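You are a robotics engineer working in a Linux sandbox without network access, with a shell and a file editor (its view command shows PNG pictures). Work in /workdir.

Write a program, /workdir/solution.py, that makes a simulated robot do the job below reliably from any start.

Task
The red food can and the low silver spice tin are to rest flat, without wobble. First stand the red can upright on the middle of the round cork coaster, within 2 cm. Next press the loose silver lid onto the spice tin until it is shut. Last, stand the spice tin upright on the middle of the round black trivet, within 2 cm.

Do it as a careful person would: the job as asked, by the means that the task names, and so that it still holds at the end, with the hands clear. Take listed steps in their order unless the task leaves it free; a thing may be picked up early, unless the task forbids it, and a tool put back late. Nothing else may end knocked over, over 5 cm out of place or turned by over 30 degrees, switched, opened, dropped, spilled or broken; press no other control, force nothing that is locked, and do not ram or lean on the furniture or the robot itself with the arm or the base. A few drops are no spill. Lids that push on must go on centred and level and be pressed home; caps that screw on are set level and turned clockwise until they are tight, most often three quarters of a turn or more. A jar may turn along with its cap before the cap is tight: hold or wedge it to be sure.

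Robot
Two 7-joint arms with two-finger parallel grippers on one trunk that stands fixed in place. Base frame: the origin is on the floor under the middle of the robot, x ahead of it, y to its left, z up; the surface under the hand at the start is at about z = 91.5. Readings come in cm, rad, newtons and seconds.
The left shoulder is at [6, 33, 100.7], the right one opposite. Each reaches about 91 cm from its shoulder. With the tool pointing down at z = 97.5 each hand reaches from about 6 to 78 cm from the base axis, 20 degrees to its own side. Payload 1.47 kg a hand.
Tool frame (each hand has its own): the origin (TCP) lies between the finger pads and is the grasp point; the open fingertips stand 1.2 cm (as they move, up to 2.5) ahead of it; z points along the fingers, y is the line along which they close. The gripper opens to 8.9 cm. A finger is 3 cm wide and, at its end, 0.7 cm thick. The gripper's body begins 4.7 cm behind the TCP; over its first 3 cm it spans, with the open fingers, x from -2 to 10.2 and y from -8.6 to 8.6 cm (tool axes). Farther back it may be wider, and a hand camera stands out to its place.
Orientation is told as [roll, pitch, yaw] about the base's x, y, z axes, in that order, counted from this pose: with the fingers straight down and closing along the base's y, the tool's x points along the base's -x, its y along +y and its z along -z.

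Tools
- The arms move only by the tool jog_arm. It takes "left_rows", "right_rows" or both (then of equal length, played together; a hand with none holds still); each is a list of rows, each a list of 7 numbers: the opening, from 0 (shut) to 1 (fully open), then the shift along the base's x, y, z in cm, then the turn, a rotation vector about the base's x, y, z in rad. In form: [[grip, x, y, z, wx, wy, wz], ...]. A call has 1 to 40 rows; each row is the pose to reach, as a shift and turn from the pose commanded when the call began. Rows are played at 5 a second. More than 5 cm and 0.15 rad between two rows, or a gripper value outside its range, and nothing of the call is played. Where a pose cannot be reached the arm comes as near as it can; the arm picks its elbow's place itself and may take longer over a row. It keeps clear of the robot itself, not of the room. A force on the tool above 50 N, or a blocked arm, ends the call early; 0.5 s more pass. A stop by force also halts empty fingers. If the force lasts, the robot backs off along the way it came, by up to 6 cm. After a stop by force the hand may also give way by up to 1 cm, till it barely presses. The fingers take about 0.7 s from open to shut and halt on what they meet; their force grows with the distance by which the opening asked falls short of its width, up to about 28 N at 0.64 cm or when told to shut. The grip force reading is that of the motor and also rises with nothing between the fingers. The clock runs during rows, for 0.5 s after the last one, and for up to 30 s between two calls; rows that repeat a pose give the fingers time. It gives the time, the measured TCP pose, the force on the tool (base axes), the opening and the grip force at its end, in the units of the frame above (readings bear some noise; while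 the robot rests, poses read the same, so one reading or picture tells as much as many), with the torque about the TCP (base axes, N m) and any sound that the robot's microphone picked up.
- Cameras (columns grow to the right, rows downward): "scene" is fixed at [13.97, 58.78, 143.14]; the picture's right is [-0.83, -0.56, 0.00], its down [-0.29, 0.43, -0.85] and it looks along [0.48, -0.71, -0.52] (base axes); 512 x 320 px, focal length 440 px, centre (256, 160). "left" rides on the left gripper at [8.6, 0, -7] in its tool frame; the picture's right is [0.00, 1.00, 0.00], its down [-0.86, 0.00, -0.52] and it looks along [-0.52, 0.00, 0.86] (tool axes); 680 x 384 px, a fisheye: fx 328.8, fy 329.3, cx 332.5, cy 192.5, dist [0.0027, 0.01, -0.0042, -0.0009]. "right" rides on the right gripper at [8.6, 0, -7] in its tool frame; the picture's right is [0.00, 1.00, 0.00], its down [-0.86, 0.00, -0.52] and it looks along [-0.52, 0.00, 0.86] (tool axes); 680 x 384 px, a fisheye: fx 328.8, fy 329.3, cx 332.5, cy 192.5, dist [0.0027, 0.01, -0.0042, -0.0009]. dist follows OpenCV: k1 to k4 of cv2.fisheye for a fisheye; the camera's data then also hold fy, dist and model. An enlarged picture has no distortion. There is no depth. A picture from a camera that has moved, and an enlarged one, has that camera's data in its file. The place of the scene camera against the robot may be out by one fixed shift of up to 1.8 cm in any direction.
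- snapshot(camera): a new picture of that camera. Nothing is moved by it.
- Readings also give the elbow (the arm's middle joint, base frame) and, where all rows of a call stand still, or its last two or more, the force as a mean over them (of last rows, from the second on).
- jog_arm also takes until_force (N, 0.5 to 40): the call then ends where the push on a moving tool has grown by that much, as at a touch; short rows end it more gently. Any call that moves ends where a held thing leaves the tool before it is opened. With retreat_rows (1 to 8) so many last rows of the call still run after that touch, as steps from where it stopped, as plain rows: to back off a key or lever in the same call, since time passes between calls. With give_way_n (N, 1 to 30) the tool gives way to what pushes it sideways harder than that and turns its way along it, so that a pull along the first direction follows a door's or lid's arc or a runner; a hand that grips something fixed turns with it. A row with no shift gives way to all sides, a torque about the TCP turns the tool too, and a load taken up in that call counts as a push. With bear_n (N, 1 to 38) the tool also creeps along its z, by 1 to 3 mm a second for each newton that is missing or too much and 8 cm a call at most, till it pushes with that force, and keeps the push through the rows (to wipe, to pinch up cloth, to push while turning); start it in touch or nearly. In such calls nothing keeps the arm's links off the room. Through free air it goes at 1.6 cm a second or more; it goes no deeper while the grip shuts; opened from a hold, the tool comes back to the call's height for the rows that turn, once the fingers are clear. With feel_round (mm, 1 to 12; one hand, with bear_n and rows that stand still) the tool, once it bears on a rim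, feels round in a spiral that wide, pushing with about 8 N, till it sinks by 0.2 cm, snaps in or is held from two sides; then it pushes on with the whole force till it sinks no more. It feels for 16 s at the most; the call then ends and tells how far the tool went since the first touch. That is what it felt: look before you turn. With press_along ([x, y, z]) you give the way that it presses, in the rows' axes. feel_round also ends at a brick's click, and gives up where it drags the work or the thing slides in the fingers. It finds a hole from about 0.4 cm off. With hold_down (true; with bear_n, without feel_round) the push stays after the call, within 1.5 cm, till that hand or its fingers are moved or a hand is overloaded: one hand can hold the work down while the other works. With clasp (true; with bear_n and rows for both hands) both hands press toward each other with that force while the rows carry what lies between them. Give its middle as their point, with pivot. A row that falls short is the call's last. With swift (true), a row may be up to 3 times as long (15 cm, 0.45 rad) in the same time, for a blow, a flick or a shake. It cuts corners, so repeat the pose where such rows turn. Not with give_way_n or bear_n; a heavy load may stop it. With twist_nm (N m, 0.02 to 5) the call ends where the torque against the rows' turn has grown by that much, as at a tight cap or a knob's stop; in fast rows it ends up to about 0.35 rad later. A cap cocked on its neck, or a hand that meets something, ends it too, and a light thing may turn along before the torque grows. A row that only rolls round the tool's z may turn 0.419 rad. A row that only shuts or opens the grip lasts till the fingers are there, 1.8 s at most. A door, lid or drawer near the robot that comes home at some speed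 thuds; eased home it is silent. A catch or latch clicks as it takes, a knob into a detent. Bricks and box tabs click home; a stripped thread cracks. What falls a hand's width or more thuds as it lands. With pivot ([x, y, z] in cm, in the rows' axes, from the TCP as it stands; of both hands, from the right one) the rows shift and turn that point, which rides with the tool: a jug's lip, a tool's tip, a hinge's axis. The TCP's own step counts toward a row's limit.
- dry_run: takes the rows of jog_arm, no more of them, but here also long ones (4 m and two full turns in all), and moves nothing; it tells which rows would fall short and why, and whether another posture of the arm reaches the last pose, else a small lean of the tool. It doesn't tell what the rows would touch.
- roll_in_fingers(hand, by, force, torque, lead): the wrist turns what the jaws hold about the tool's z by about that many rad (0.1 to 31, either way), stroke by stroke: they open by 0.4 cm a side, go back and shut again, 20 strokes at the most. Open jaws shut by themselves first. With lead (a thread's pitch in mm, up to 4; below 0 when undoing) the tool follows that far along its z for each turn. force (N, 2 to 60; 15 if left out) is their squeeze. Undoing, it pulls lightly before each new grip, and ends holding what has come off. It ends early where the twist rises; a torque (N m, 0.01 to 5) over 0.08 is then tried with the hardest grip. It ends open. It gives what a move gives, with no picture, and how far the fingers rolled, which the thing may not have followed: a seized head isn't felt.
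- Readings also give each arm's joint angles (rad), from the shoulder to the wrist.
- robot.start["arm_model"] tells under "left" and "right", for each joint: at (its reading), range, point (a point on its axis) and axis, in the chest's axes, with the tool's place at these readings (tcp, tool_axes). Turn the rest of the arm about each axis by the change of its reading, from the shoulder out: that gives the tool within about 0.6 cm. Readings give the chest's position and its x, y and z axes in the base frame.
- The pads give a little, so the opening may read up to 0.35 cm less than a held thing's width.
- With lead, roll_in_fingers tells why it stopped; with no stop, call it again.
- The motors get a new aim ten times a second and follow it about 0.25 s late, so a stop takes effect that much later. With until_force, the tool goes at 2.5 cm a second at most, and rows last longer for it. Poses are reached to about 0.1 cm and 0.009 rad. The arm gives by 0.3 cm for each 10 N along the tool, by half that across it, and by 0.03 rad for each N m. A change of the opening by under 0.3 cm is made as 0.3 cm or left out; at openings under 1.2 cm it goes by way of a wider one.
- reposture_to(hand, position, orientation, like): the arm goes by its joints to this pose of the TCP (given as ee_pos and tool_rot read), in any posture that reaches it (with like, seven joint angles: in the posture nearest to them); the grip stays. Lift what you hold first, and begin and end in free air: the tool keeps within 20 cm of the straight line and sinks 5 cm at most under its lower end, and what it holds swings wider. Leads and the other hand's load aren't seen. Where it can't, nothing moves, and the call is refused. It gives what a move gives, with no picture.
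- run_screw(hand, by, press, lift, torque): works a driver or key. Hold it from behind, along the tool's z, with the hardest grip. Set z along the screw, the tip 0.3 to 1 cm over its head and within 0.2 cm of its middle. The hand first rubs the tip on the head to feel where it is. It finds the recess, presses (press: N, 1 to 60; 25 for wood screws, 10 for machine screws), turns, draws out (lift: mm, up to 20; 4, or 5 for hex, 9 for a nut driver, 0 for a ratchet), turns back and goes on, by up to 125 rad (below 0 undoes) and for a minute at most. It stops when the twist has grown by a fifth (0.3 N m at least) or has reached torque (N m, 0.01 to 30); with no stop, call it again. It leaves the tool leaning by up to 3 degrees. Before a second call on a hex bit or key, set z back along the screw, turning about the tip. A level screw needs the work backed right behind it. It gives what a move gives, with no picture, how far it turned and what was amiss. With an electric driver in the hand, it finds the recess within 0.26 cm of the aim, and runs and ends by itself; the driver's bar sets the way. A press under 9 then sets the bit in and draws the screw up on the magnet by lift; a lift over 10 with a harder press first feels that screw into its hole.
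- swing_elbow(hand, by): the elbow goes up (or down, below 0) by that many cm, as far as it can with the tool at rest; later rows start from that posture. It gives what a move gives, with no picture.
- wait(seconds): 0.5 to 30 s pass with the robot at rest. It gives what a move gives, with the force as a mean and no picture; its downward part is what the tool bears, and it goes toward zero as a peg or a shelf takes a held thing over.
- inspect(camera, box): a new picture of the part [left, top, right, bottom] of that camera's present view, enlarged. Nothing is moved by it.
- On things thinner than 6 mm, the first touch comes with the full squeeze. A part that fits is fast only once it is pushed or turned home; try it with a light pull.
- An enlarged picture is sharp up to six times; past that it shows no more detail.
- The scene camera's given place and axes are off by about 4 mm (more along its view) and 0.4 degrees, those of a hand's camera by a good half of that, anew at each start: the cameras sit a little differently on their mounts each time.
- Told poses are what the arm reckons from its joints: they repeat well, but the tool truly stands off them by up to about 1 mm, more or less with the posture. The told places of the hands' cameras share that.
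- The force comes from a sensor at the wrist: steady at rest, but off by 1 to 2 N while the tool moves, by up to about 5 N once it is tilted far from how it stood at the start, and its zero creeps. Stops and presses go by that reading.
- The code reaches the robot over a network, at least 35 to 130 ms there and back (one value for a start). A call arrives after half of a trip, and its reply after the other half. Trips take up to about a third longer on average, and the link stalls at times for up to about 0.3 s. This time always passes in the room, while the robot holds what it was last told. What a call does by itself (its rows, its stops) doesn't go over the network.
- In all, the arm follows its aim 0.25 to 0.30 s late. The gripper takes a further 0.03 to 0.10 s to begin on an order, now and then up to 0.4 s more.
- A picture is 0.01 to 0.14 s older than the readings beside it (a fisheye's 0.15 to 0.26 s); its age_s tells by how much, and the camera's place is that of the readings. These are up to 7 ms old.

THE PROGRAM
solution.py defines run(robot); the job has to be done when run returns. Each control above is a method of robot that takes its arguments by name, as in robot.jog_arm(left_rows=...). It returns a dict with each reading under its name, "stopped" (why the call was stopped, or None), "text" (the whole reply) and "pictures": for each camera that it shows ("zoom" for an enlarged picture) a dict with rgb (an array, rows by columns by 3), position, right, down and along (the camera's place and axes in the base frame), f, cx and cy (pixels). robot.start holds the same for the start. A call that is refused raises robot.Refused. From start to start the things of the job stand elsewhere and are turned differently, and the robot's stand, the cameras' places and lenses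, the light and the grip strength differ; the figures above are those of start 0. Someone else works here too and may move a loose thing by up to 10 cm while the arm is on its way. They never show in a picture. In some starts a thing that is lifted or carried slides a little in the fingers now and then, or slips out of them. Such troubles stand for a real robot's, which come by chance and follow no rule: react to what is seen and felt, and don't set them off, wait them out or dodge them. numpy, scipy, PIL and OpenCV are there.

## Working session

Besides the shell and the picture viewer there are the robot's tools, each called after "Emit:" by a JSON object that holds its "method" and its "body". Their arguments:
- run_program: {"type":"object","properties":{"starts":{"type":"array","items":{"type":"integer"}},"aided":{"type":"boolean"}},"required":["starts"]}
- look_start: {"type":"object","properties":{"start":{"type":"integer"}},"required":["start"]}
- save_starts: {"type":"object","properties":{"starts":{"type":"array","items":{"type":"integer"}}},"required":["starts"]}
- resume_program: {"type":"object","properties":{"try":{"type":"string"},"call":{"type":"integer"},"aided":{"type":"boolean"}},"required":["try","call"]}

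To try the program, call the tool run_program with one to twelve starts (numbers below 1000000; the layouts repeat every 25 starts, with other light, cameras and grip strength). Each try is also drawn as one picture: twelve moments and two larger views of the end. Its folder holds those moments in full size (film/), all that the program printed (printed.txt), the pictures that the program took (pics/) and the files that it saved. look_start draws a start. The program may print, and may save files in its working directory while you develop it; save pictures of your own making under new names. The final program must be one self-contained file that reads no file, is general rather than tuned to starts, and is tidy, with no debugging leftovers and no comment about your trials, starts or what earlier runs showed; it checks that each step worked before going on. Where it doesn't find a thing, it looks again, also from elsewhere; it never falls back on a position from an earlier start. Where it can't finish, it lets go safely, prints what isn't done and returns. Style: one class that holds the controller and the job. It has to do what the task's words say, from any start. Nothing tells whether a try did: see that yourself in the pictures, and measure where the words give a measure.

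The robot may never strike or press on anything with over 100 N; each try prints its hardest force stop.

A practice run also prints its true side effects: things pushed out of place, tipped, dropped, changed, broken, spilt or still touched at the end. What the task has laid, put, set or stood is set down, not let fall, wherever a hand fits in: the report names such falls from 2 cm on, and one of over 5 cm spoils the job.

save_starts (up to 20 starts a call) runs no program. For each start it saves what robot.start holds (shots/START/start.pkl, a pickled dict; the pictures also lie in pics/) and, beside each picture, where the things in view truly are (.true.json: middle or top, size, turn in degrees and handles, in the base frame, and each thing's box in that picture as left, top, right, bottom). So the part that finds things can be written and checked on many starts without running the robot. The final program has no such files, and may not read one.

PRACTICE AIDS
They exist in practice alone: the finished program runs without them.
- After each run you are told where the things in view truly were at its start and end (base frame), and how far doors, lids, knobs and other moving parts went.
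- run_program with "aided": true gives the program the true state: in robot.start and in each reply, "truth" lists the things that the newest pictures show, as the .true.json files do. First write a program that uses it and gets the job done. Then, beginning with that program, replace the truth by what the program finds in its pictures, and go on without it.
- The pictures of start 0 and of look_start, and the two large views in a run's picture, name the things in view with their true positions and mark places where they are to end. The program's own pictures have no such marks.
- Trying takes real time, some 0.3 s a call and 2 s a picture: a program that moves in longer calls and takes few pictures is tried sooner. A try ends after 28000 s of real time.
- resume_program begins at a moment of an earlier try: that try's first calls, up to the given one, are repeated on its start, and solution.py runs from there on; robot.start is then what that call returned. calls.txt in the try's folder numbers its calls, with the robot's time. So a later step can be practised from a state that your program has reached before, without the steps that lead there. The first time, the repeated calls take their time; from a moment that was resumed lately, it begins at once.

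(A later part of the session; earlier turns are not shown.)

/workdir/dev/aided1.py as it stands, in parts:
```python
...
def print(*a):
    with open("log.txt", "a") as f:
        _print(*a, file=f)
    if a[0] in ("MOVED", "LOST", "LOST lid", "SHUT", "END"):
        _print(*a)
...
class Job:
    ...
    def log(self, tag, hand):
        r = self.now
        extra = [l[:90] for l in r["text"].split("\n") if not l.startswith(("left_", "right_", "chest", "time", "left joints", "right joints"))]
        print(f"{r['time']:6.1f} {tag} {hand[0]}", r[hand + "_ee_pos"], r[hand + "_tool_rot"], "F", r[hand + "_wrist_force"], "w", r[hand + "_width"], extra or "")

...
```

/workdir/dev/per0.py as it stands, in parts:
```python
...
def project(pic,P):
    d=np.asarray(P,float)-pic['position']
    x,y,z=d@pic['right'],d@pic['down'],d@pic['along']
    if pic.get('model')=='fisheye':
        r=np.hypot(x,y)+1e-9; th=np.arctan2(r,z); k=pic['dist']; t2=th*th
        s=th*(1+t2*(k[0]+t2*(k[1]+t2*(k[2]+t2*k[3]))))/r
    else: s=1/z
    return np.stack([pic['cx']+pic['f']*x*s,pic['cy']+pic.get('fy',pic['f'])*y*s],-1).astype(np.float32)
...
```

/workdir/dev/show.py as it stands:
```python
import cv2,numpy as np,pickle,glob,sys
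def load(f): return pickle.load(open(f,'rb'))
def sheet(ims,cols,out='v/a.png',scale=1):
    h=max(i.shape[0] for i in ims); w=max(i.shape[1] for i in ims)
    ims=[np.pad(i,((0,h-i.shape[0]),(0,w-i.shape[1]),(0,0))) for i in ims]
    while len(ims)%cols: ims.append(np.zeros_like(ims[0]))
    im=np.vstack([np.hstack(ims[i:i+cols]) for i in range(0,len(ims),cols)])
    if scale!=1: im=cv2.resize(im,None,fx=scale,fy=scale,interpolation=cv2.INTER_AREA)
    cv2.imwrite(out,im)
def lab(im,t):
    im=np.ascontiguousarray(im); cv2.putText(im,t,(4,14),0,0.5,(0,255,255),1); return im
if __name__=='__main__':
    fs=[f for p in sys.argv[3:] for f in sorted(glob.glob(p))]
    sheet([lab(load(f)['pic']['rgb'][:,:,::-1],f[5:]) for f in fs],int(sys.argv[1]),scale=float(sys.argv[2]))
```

View /workdir/v/a.png

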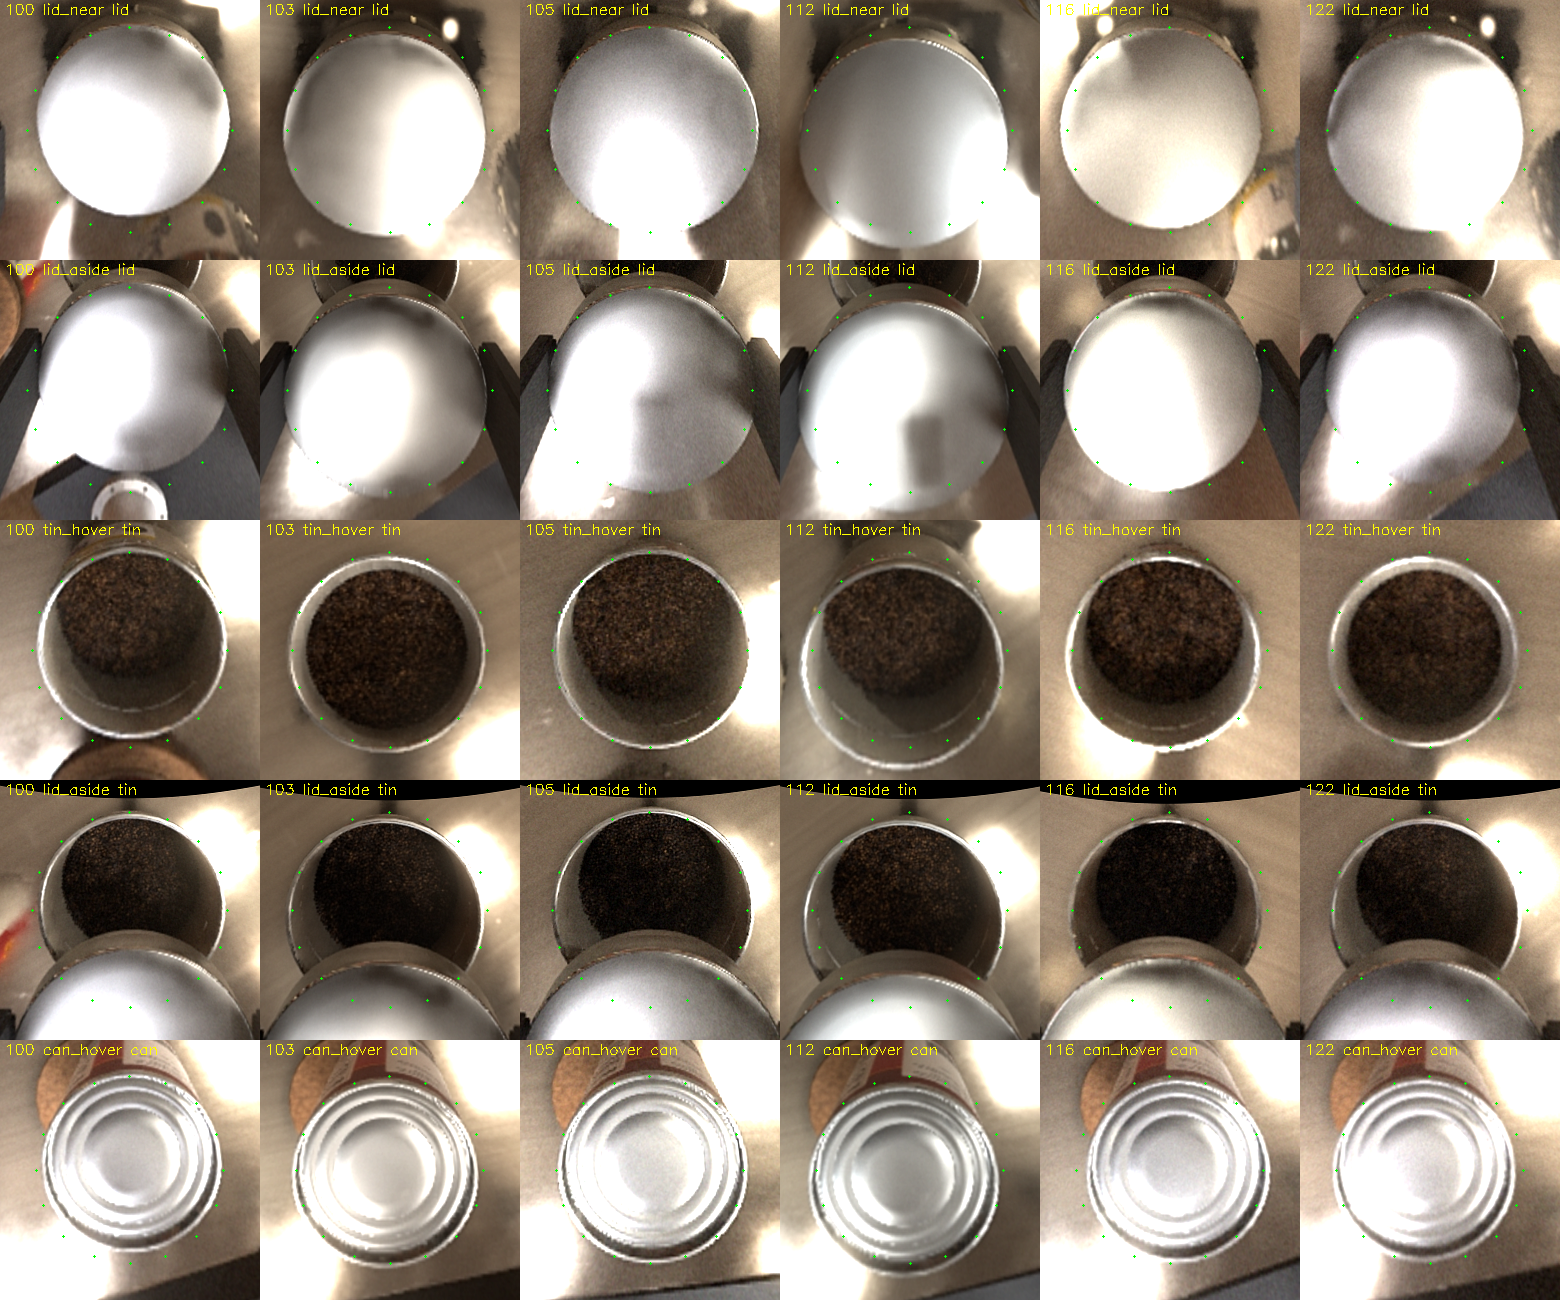

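```bash
cd /workdir && cat > dev/fing0.py <<'E'
from per0 import *
from scipy.spatial.transform import Rotation as Rot
def tool(p):
    h=p['hand']; r=p['read']
    return np.array(r[h+'_ee_pos']), Rot.from_euler('xyz',r[h+'_tool_rot']).as_matrix()@np.diag([-1.,1,-1])
if __name__=='__main__':
    for s in (100,105,112):
        for h in ('left','right'):
            ps=[p for p in map(load,sorted(glob.glob(f'runs/00[89]_start{s}/p0*.pkl'))) if p['hand']==h and p['read'][h+'_width']>8.8]
            o=np.array([(p['pic']['position']-tool(p)[0])@tool(p)[1] for p in ps]); a=np.array([p['pic']['along']@tool(p)[1] for p in ps])
            print(s,h,len(ps),o.mean(0).round(3),o.std(0).round(3),a.mean(0).round(4),a.std(0).round(4),[ps[0]['pic'][k] for k in('f','fy','cx','cy')],set(p['read'][h+'_width'] for p in ps))
    ps=[p for p in map(load,sorted(glob.glob(f'runs/00[89]_start105/p0*.pkl'))) if p['hand']=='left' and p['read']['left_width']>8.8]
    im=np.mean([p['pic']['rgb'] for p in ps],0)[:,:,::-1]
    im=np.clip(im*2.5,0,255).astype(np.uint8)
    p=ps[0]; t,R=tool(p); K=5
    out=[]
    for s,x0 in ((-1,80),(1,430)):
        c=cv2.resize(im[234:384,x0:x0+155],None,fx=K,fy=K,interpolation=cv2.INTER_CUBIC)
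        for P in [(1.5,4.44,1.2),(-1.5,4.44,1.2),(1.5,5.14,1.2),(1.5,4.44,-2),(-1.5,4.44,-2),(1.5,5.14,-2)]:
            uv=project(p['pic'],t+R@(np.array(P)*[1,s,1])); q=(uv-[x0,234]+0.5)*K
            cv2.circle(c,(int(q[0]),int(q[1])),3,(0,255,0),-1)
        out.append(c)
    sheet(out,2)
E
python3 dev/fing0.py
```

```text
100 left 19 [ 8.571 -0.01  -7.095] [0.027 0.016 0.018] [-5.166e-01  2.000e-04  8.562e-01] [0.0007 0.0005 0.0004] [328.8, 329.3, 332.5, 192.5] {8.89, 8.86}
100 right 8 [ 8.544  0.106 -7.096] [0.062 0.102 0.034] [-5.166e-01  4.000e-04  8.562e-01] [0.0007 0.0007 0.0004] [328.8, 329.3, 332.5, 192.5] {8.89}
105 left 19 [ 8.563e+00 -5.000e-03 -7.113e+00] [0.026 0.017 0.019] [-5.172e-01  1.000e-04  8.559e-01] [0.0006 0.0005 0.0004] [328.8, 329.3, 332.5, 192.5] {8.88}
105 right 8 [ 8.68   0.077 -7.051] [0.111 0.057 0.06 ] [-5.175e-01 -4.000e-04  8.557e-01] [0.0004 0.0006 0.0002] [328.8, 329.3, 332.5, 192.5] {8.88}
112 left 15 [ 8.566e+00  2.000e-03 -7.088e+00] [0.02  0.019 0.011] [-5.175e-01 -1.000e-04  8.557e-01] [0.0009 0.0008 0.0005] [328.8, 329.3, 332.5, 192.5] {8.88}
112 right 8 [ 8.623  0.091 -7.061] [0.08  0.081 0.044] [-5.176e-01 -2.000e-04  8.556e-01] [0.0006 0.0004 0.0004] [328.8, 329.3, 332.5, 192.5] {8.88}
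```

View /workdir/v/a.png

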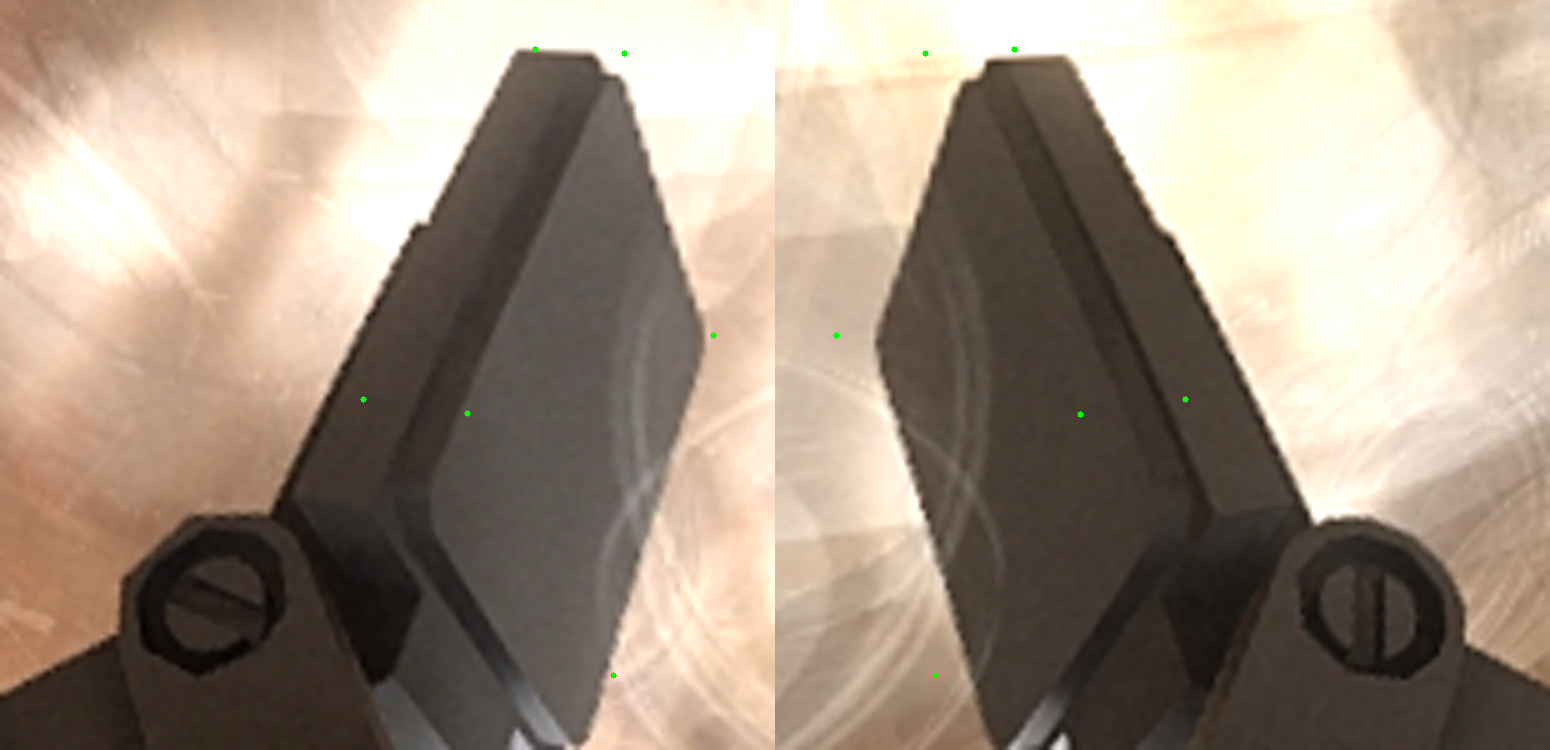

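```bash
cd /workdir && cat > dev/fing1.py <<'E'
from fing0 import *
for s in (100,112):
  for h in ('left','right'):
    for f in sorted(glob.glob(f'runs/00[89]_start{s}/p0*.pkl')):
        p=load(f)
        if p['hand']!=h or (h=='left' and not any(k in f for k in('start.','spin','survey'))): continue
        t,R=tool(p); pic=p['pic']
        C=np.array([pic['right'],pic['down'],pic['along']]).T
        M=np.array([[0,1,0],[-0.856,0,-0.517],[-0.517,0,0.856]]).T
        print(s,h[0],f.split('/')[-1][5:-4].ljust(12),t,p['read'][h+'_tool_rot'],(pic['position']-t-R@[8.6,0,-7.1]).round(2),Rot.from_matrix(C@M.T@R.T).as_rotvec().round(4))
E
python3 dev/fing1.py
```

```text
100 l start        [ 34.53  18.51 117.67] [0.005, 0.0, 0.002] [ 0.04 -0.01 -0.02] [-0.0005 -0.0011  0.    ]
100 l survey       [ 49.21  12.1  120.51] [0.0, 0.723, 2.69] [-0.01 -0.04 -0.  ] [-0.001  -0.0018 -0.0014]
100 l survey       [ 46.48  52.6  120.48] [0.002, 0.714, -2.686] [ 0.04  0.   -0.01] [-0.0006 -0.0006 -0.0002]
100 l can_spin     [ 53.93  17.75 110.3 ] [0.0, 0.0, 0.735] [ 0.04  0.04 -0.02] [-0.0004 -0.0006  0.0001]
100 l can_spin     [ 54.    17.62 110.26] [0.003, 0.004, -1.354] [ 0.01  0.01 -0.01] [-0.0012 -0.0002 -0.0006]
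100 r start        [ 35.22 -17.08 118.49] [0.0, 0.0, 0.0] [ 0.07 -0.16 -0.02] [-0.0001 -0.0001 -0.0003]
100 r survey       [ 50.87 -37.52 120.45] [0.007, 0.719, 3.045] [ 0.03 -0.17  0.  ] [-0.0006 -0.0004  0.0009]
100 r survey       [ 49.18 -12.12 120.51] [-0.004, 0.717, -2.691] [ 0.02 -0.17 -0.03] [-0.0003 -0.0014 -0.0009]
100 r trivet_hover [ 51.28 -42.89 105.3 ] [0.002, -0.004, 2.922] [-0.04 -0.15  0.  ] [ 0.0001 -0.0011 -0.0011]
100 r tin_hover    [ 51.22   5.17 103.07] [0.0, 0.005, -2.437] [-0.01 -0.2   0.08] [ 0.0002 -0.002  -0.0005]
100 r tin_near     [51.19  5.   98.98] [-0.002, 0.0, -2.438] [-0.04 -0.17 -0.03] [-0.0013 -0.0004  0.0002]
100 r tin_around   [51.21  5.1  94.47] [-0.002, -0.001, -2.447] [ 0.01 -0.16 -0.03] [-0.0013 -0.0001 -0.0002]
100 r tin_lifted   [51.24  5.1  97.48] [-0.002, -0.001, -2.447] [-0.   -0.17 -0.  ] [-0.0015 -0.0006 -0.0001]
100 r tin_over     [ 51.28 -42.86  97.46] [-0.002, 0.0, 2.932] [-0.01 -0.13 -0.04] [-0.0007 -0.0004  0.0008]
100 r tin_left     [ 51.23 -42.93 104.96] [-0.002, -0.002, 2.925] [-0.01 -0.14 -0.01] [-0.0001 -0.0004 -0.0004]
112 l start        [ 35.18  17.2  116.74] [0.0, 0.0, 0.0] [0.05 0.01 0.  ] [ 0.0002  0.0017 -0.0003]
112 l survey       [ 49.19  12.07 120.51] [-0.002, 0.724, 2.691] [0.03 0.01 0.  ] [-0.0003  0.0016 -0.0012]
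112 l survey       [ 46.57  52.7  120.55] [0.007, 0.714, -2.689] [ 0.01  0.01 -0.04] [ 0.0001  0.0009 -0.001 ]
112 l can_spin     [ 48.99  22.74 110.35] [0.0, 0.002, 0.81] [ 0.02  0.05 -0.02] [ 0.0003  0.001  -0.0006]
112 l can_spin     [ 48.99  22.69 110.25] [-0.003, -0.002, -1.281] [ 0.01 -0.01 -0.02] [ 0.0003  0.0019 -0.0011]
112 r start        [ 34.13 -19.17 121.1 ] [0.0, 0.0, 0.0] [ 0.17 -0.11 -0.02] [ 0.0001  0.0012 -0.0005]
112 r survey       [ 50.76 -37.48 120.5 ] [0.003, 0.717, 3.045] [ 0.16 -0.11 -0.02] [-0.0001  0.0007 -0.0008]
112 r survey       [ 49.24 -12.06 120.54] [0.005, 0.721, -2.693] [ 0.15 -0.1  -0.05] [ 0.0007  0.0015 -0.0009]
112 r trivet_hover [ 53.78 -36.09 105.31] [-0.002, 0.0, 3.075] [ 0.05 -0.1  -0.01] [ 0.0003  0.0007 -0.0003]
112 r tin_hover    [ 55.99  -2.53 103.1 ] [0.0, 0.0, -2.594] [ 0.09 -0.12 -0.01] [-0.0002  0.0011  0.    ]
112 r tin_near     [56.05 -2.64 98.89] [0.0, 0.0, -2.594] [ 0.09 -0.08 -0.01] [-0.0006  0.0011 -0.0003]
112 r tin_around   [56.01 -2.61 94.47] [0.0, 0.0, -2.594] [ 0.09 -0.13 -0.01] [-0.0004  0.0009 -0.0002]
112 r tin_lifted   [55.97 -2.62 97.47] [0.0, 0.0, -2.594] [ 0.05 -0.11 -0.02] [-0.0006  0.0012 -0.0004]
112 r tin_over     [ 53.77 -36.17  97.5 ] [-0.002, -0.002, 3.075] [ 0.08 -0.08 -0.03] [0.0008 0.0003 0.0005]
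112 r tin_left     [ 53.77 -36.09 104.87] [-0.004, -0.002, 3.077] [ 0.09 -0.09 -0.02] [-0.0009  0.0013 -0.0007]
```

```bash
cd /workdir && cat > dev/per1.py <<'E'
import cv2,numpy as np,pickle,glob
from scipy.ndimage import gaussian_filter1d
from scipy.optimize import least_squares
from scipy.spatial.transform import Rotation
from show import *
N={"can": "can of tomatoes", "coaster": "cork coaster", "tin": "spice tin", "lid": "spice tin lid", "trivet": "trivet"}
CAMERA_AT=np.array([8.6,0,-7.1])
CAMERA_AXES=np.array([[0,1,0],[-0.856,0,-0.517],[-0.517,0,0.856]]).T
def top(p,k):
    t=p['truth'][N[k]]; return np.array([*t['centre'][:2],t['foot_top_z'][1]])
def to_pixels(lens,d):
    r=np.hypot(d[...,0],d[...,1])+1e-9; a=np.arctan2(r,d[...,2]); k=lens['dist']; q=a*a
    s=a*(1+q*(k[0]+q*(k[1]+q*(k[2]+q*k[3]))))/r
    return np.stack([lens['cx']+lens['f']*d[...,0]*s,lens['cy']+lens['fy']*d[...,1]*s],-1).astype(np.float32)
def in_camera(points,mount):
    return (points-CAMERA_AT-mount[:3])@CAMERA_AXES@Rotation.from_rotvec(mount[3:]).as_matrix()
# finger edges: start, end (x, y beyond the pad's face, z), and a direction that leads off the finger
EDGES=np.array([
 [[1.1,0,1.1],[-1.1,0,1.1],[0,0,1]],
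 [[-1.45,0,0.7],[-1.45,0,-2.0],[-1,0,0]],
 [[1.55,0.35,1.2],[1.55,0.7,1.2],[0,0,1]],
 [[1.55,0.85,1.0],[1.55,0.85,-0.1],[0,1,0]],
 [[1.55,0.95,-0.6],[1.55,0.95,-2.2],[0,1,0]]],float)
def finger_points(width,off=np.zeros(5),n=(12,12,4,6,8)):
    P,D,T,I=[],[],[],[]
    for i,((a,b,d),m) in enumerate(zip(EDGES,n)):
        for s in(-1,1):
            for t in np.linspace(0,1,m):
                P.append((a+(b-a)*t+d*off[i]+[0,width/2,0])*[1,s,1]); D.append(d*[1,s,1]); T.append((b-a)*[1,s,1]); I.append(i)
    return np.array(P),np.array(D),np.array(T),np.array(I)
def finger_edges(lens,grey,width,off=np.zeros(5),mount=None):
    P,D,T,I=finger_points(width,off)
    pix=lambda P,m:to_pixels(lens,in_camera(P,m))
    z=np.zeros(6)
    t=pix(P+0.01*T,z)-pix(P,z); n=np.c_[t[:,1],-t[:,0]]; n/=np.linalg.norm(n,axis=1,keepdims=True)
    n*=np.sign(((pix(P+0.1*D,z)-pix(P,z))*n).sum(1))[:,None]
    def rise(img,uv,h): return cv2.remap(img,(uv+h*n).astype(np.float32),None,cv2.INTER_LINEAR,borderMode=cv2.BORDER_REPLICATE)-cv2.remap(img,(uv-h*n).astype(np.float32),None,cv2.INTER_LINEAR,borderMode=cv2.BORDER_REPLICATE)
    if mount is None:
        g=np.arange(-1,1.01,0.08); S=np.stack(np.meshgrid(g,g,g),-1).reshape(-1,3)
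        sc=np.clip(rise(cv2.GaussianBlur(np.log(grey+5),(0,0),1.0),pix(P-S[:,None],z),2.0),-0.3,0.4).mean(1)
        mount=np.r_[S[sc.argmax()],0,0,0]
    o=np.arange(-4,4.01,0.1)
    uv=pix(P,mount)
    R=gaussian_filter1d(rise(grey,uv+o[:,None,None]*n,0.7),5,axis=0)
    k=R.argmax(0)
    return mount,uv+o[k][:,None]*n,n,R.max(0)
def calibrate(lens,grey,width,off=np.zeros(5)):
    mount=None; P=finger_points(width,off)[0]
    for _ in range(2):
        mount,uv,n,st=finger_edges(lens,grey,width,off,mount)
        res=lambda m:((to_pixels64(lens,in_camera(P,m))-uv)*n).sum(1)
        mount=least_squares(lambda m:np.r_[res(m)/0.5,m[:3]/0.5,m[3:]/0.003],mount,loss='soft_l1',x_scale=[.1]*3+[.003]*3).x
    return mount,uv,n,res(mount)
def to_pixels64(lens,d):
    r=np.hypot(d[...,0],d[...,1])+1e-9; a=np.arctan2(r,d[...,2]); k=lens['dist']; q=a*a
    s=a*(1+q*(k[0]+q*(k[1]+q*(k[2]+q*k[3]))))/r
    return np.stack([lens['cx']+lens['f']*d[...,0]*s,lens['cy']+lens['fy']*d[...,1]*s],-1)
RUNS=sorted(glob.glob('runs/00[789]_*'))
def pics(d): return [(f.split('/')[-1][5:-4],load(f)) for f in sorted(glob.glob(d+'/p0*.pkl'))]
if __name__=='__main__':
    data=[]
    for d in RUNS:
        ps=pics(d)
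        for h in('left','right'):
            q=[p for t,p in ps if p['hand']==h and t in('start','survey')]
            grey=np.mean([p['pic']['rgb'].astype(np.float32).mean(2) for p in q],0); w=q[-1]['read'][h+'_width']
            data.append((d,h,q[0]['pic'],grey,w))
    off=np.zeros(5); I=finger_points(8.9)[3]
    for it in range(3):
        out=[calibrate(l,g,w,off) for d,h,l,g,w in data]
        M=np.array([o[0] for o in out])
        def res(x):
            off=x[:5]; M=x[5:].reshape(-1,6); r=[]
            for (d,h,l,g,w),o,m in zip(data,out,M):
                r+=[((to_pixels64(l,in_camera(finger_points(w,off)[0],m))-o[1])*o[2]).sum(1)/0.5,m[:3]/0.25,m[3:]/0.003]
            return np.concatenate(r)
        from scipy.sparse import lil_matrix
        nb=len(I)+6; J=lil_matrix((nb*len(data),5+6*len(data))); J[:,:5]=1
        for i in range(len(data)): J[i*nb:(i+1)*nb,5+6*i:11+6*i]=1
        x=least_squares(res,np.r_[off,M.ravel()],jac_sparsity=J,loss='soft_l1',x_scale='jac',max_nfev=25).x
        off=x[:5]; print(off.round(3),'rms',np.round([np.sqrt((o[3]**2).mean()) for o in out],2).max(),np.median([np.sqrt((o[3]**2).mean()) for o in out]))
    print(M.mean(0).round(4),M.std(0).round(4),np.abs(M).max(0).round(3))
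    print(np.mean([o[3] for o in out],0).round(1))
    pickle.dump((off,{(d,h):o[0] for (d,h,*_),o in zip(data,out)}),open('dev/cal.pkl','wb'))
E
time python3 dev/per1.py
```

```text
[-0.063 -0.196 -0.001  0.016  0.01 ] rms 1.31 0.9746837605171849
[-0.066 -0.17  -0.035 -0.003 -0.01 ] rms 0.7 0.21310957709132344
[-0.072 -0.171 -0.038 -0.002 -0.009] rms 0.75 0.2084589794026871
[ 1.23e-01  6.40e-03  2.00e-03  8.00e-04  1.10e-03 -1.00e-04] [0.1455 0.1131 0.2058 0.0029 0.0029 0.0026] [0.44  0.235 0.547 0.009 0.007 0.006]
[-0.  -0.1 -0.  -0.   0.  -0.   0.  -0.1 -0.  -0.  -0.   0.2 -0.1 -0.1
 -0.  -0.  -0.1 -0.1 -0.  -0.1  0.   0.   0.1  0.3 -0.   0.   0.1 -0.
 -0.   0.  -0.   0.   0.  -0.   0.  -0.2  0.1 -0.   0.  -0.1 -0.  -0.
 -0.  -0.  -0.1 -0.  -0.  -0.   0.  -0.  -0.  -0.   0.1  0.  -0.  -0.
 -0.1 -0.2 -0.1 -0.   0.   0.  -0.   0.  -0.  -0.1  0.   0.   0.2  0.
  0.   0.   0.  -0.  -0.  -0.   0.2  0.  -0.  -0.  -0.1 -0.1 -0.1 -0.2]
real	0m48.817s
user	0m45.293s
sys	0m4.490s
```

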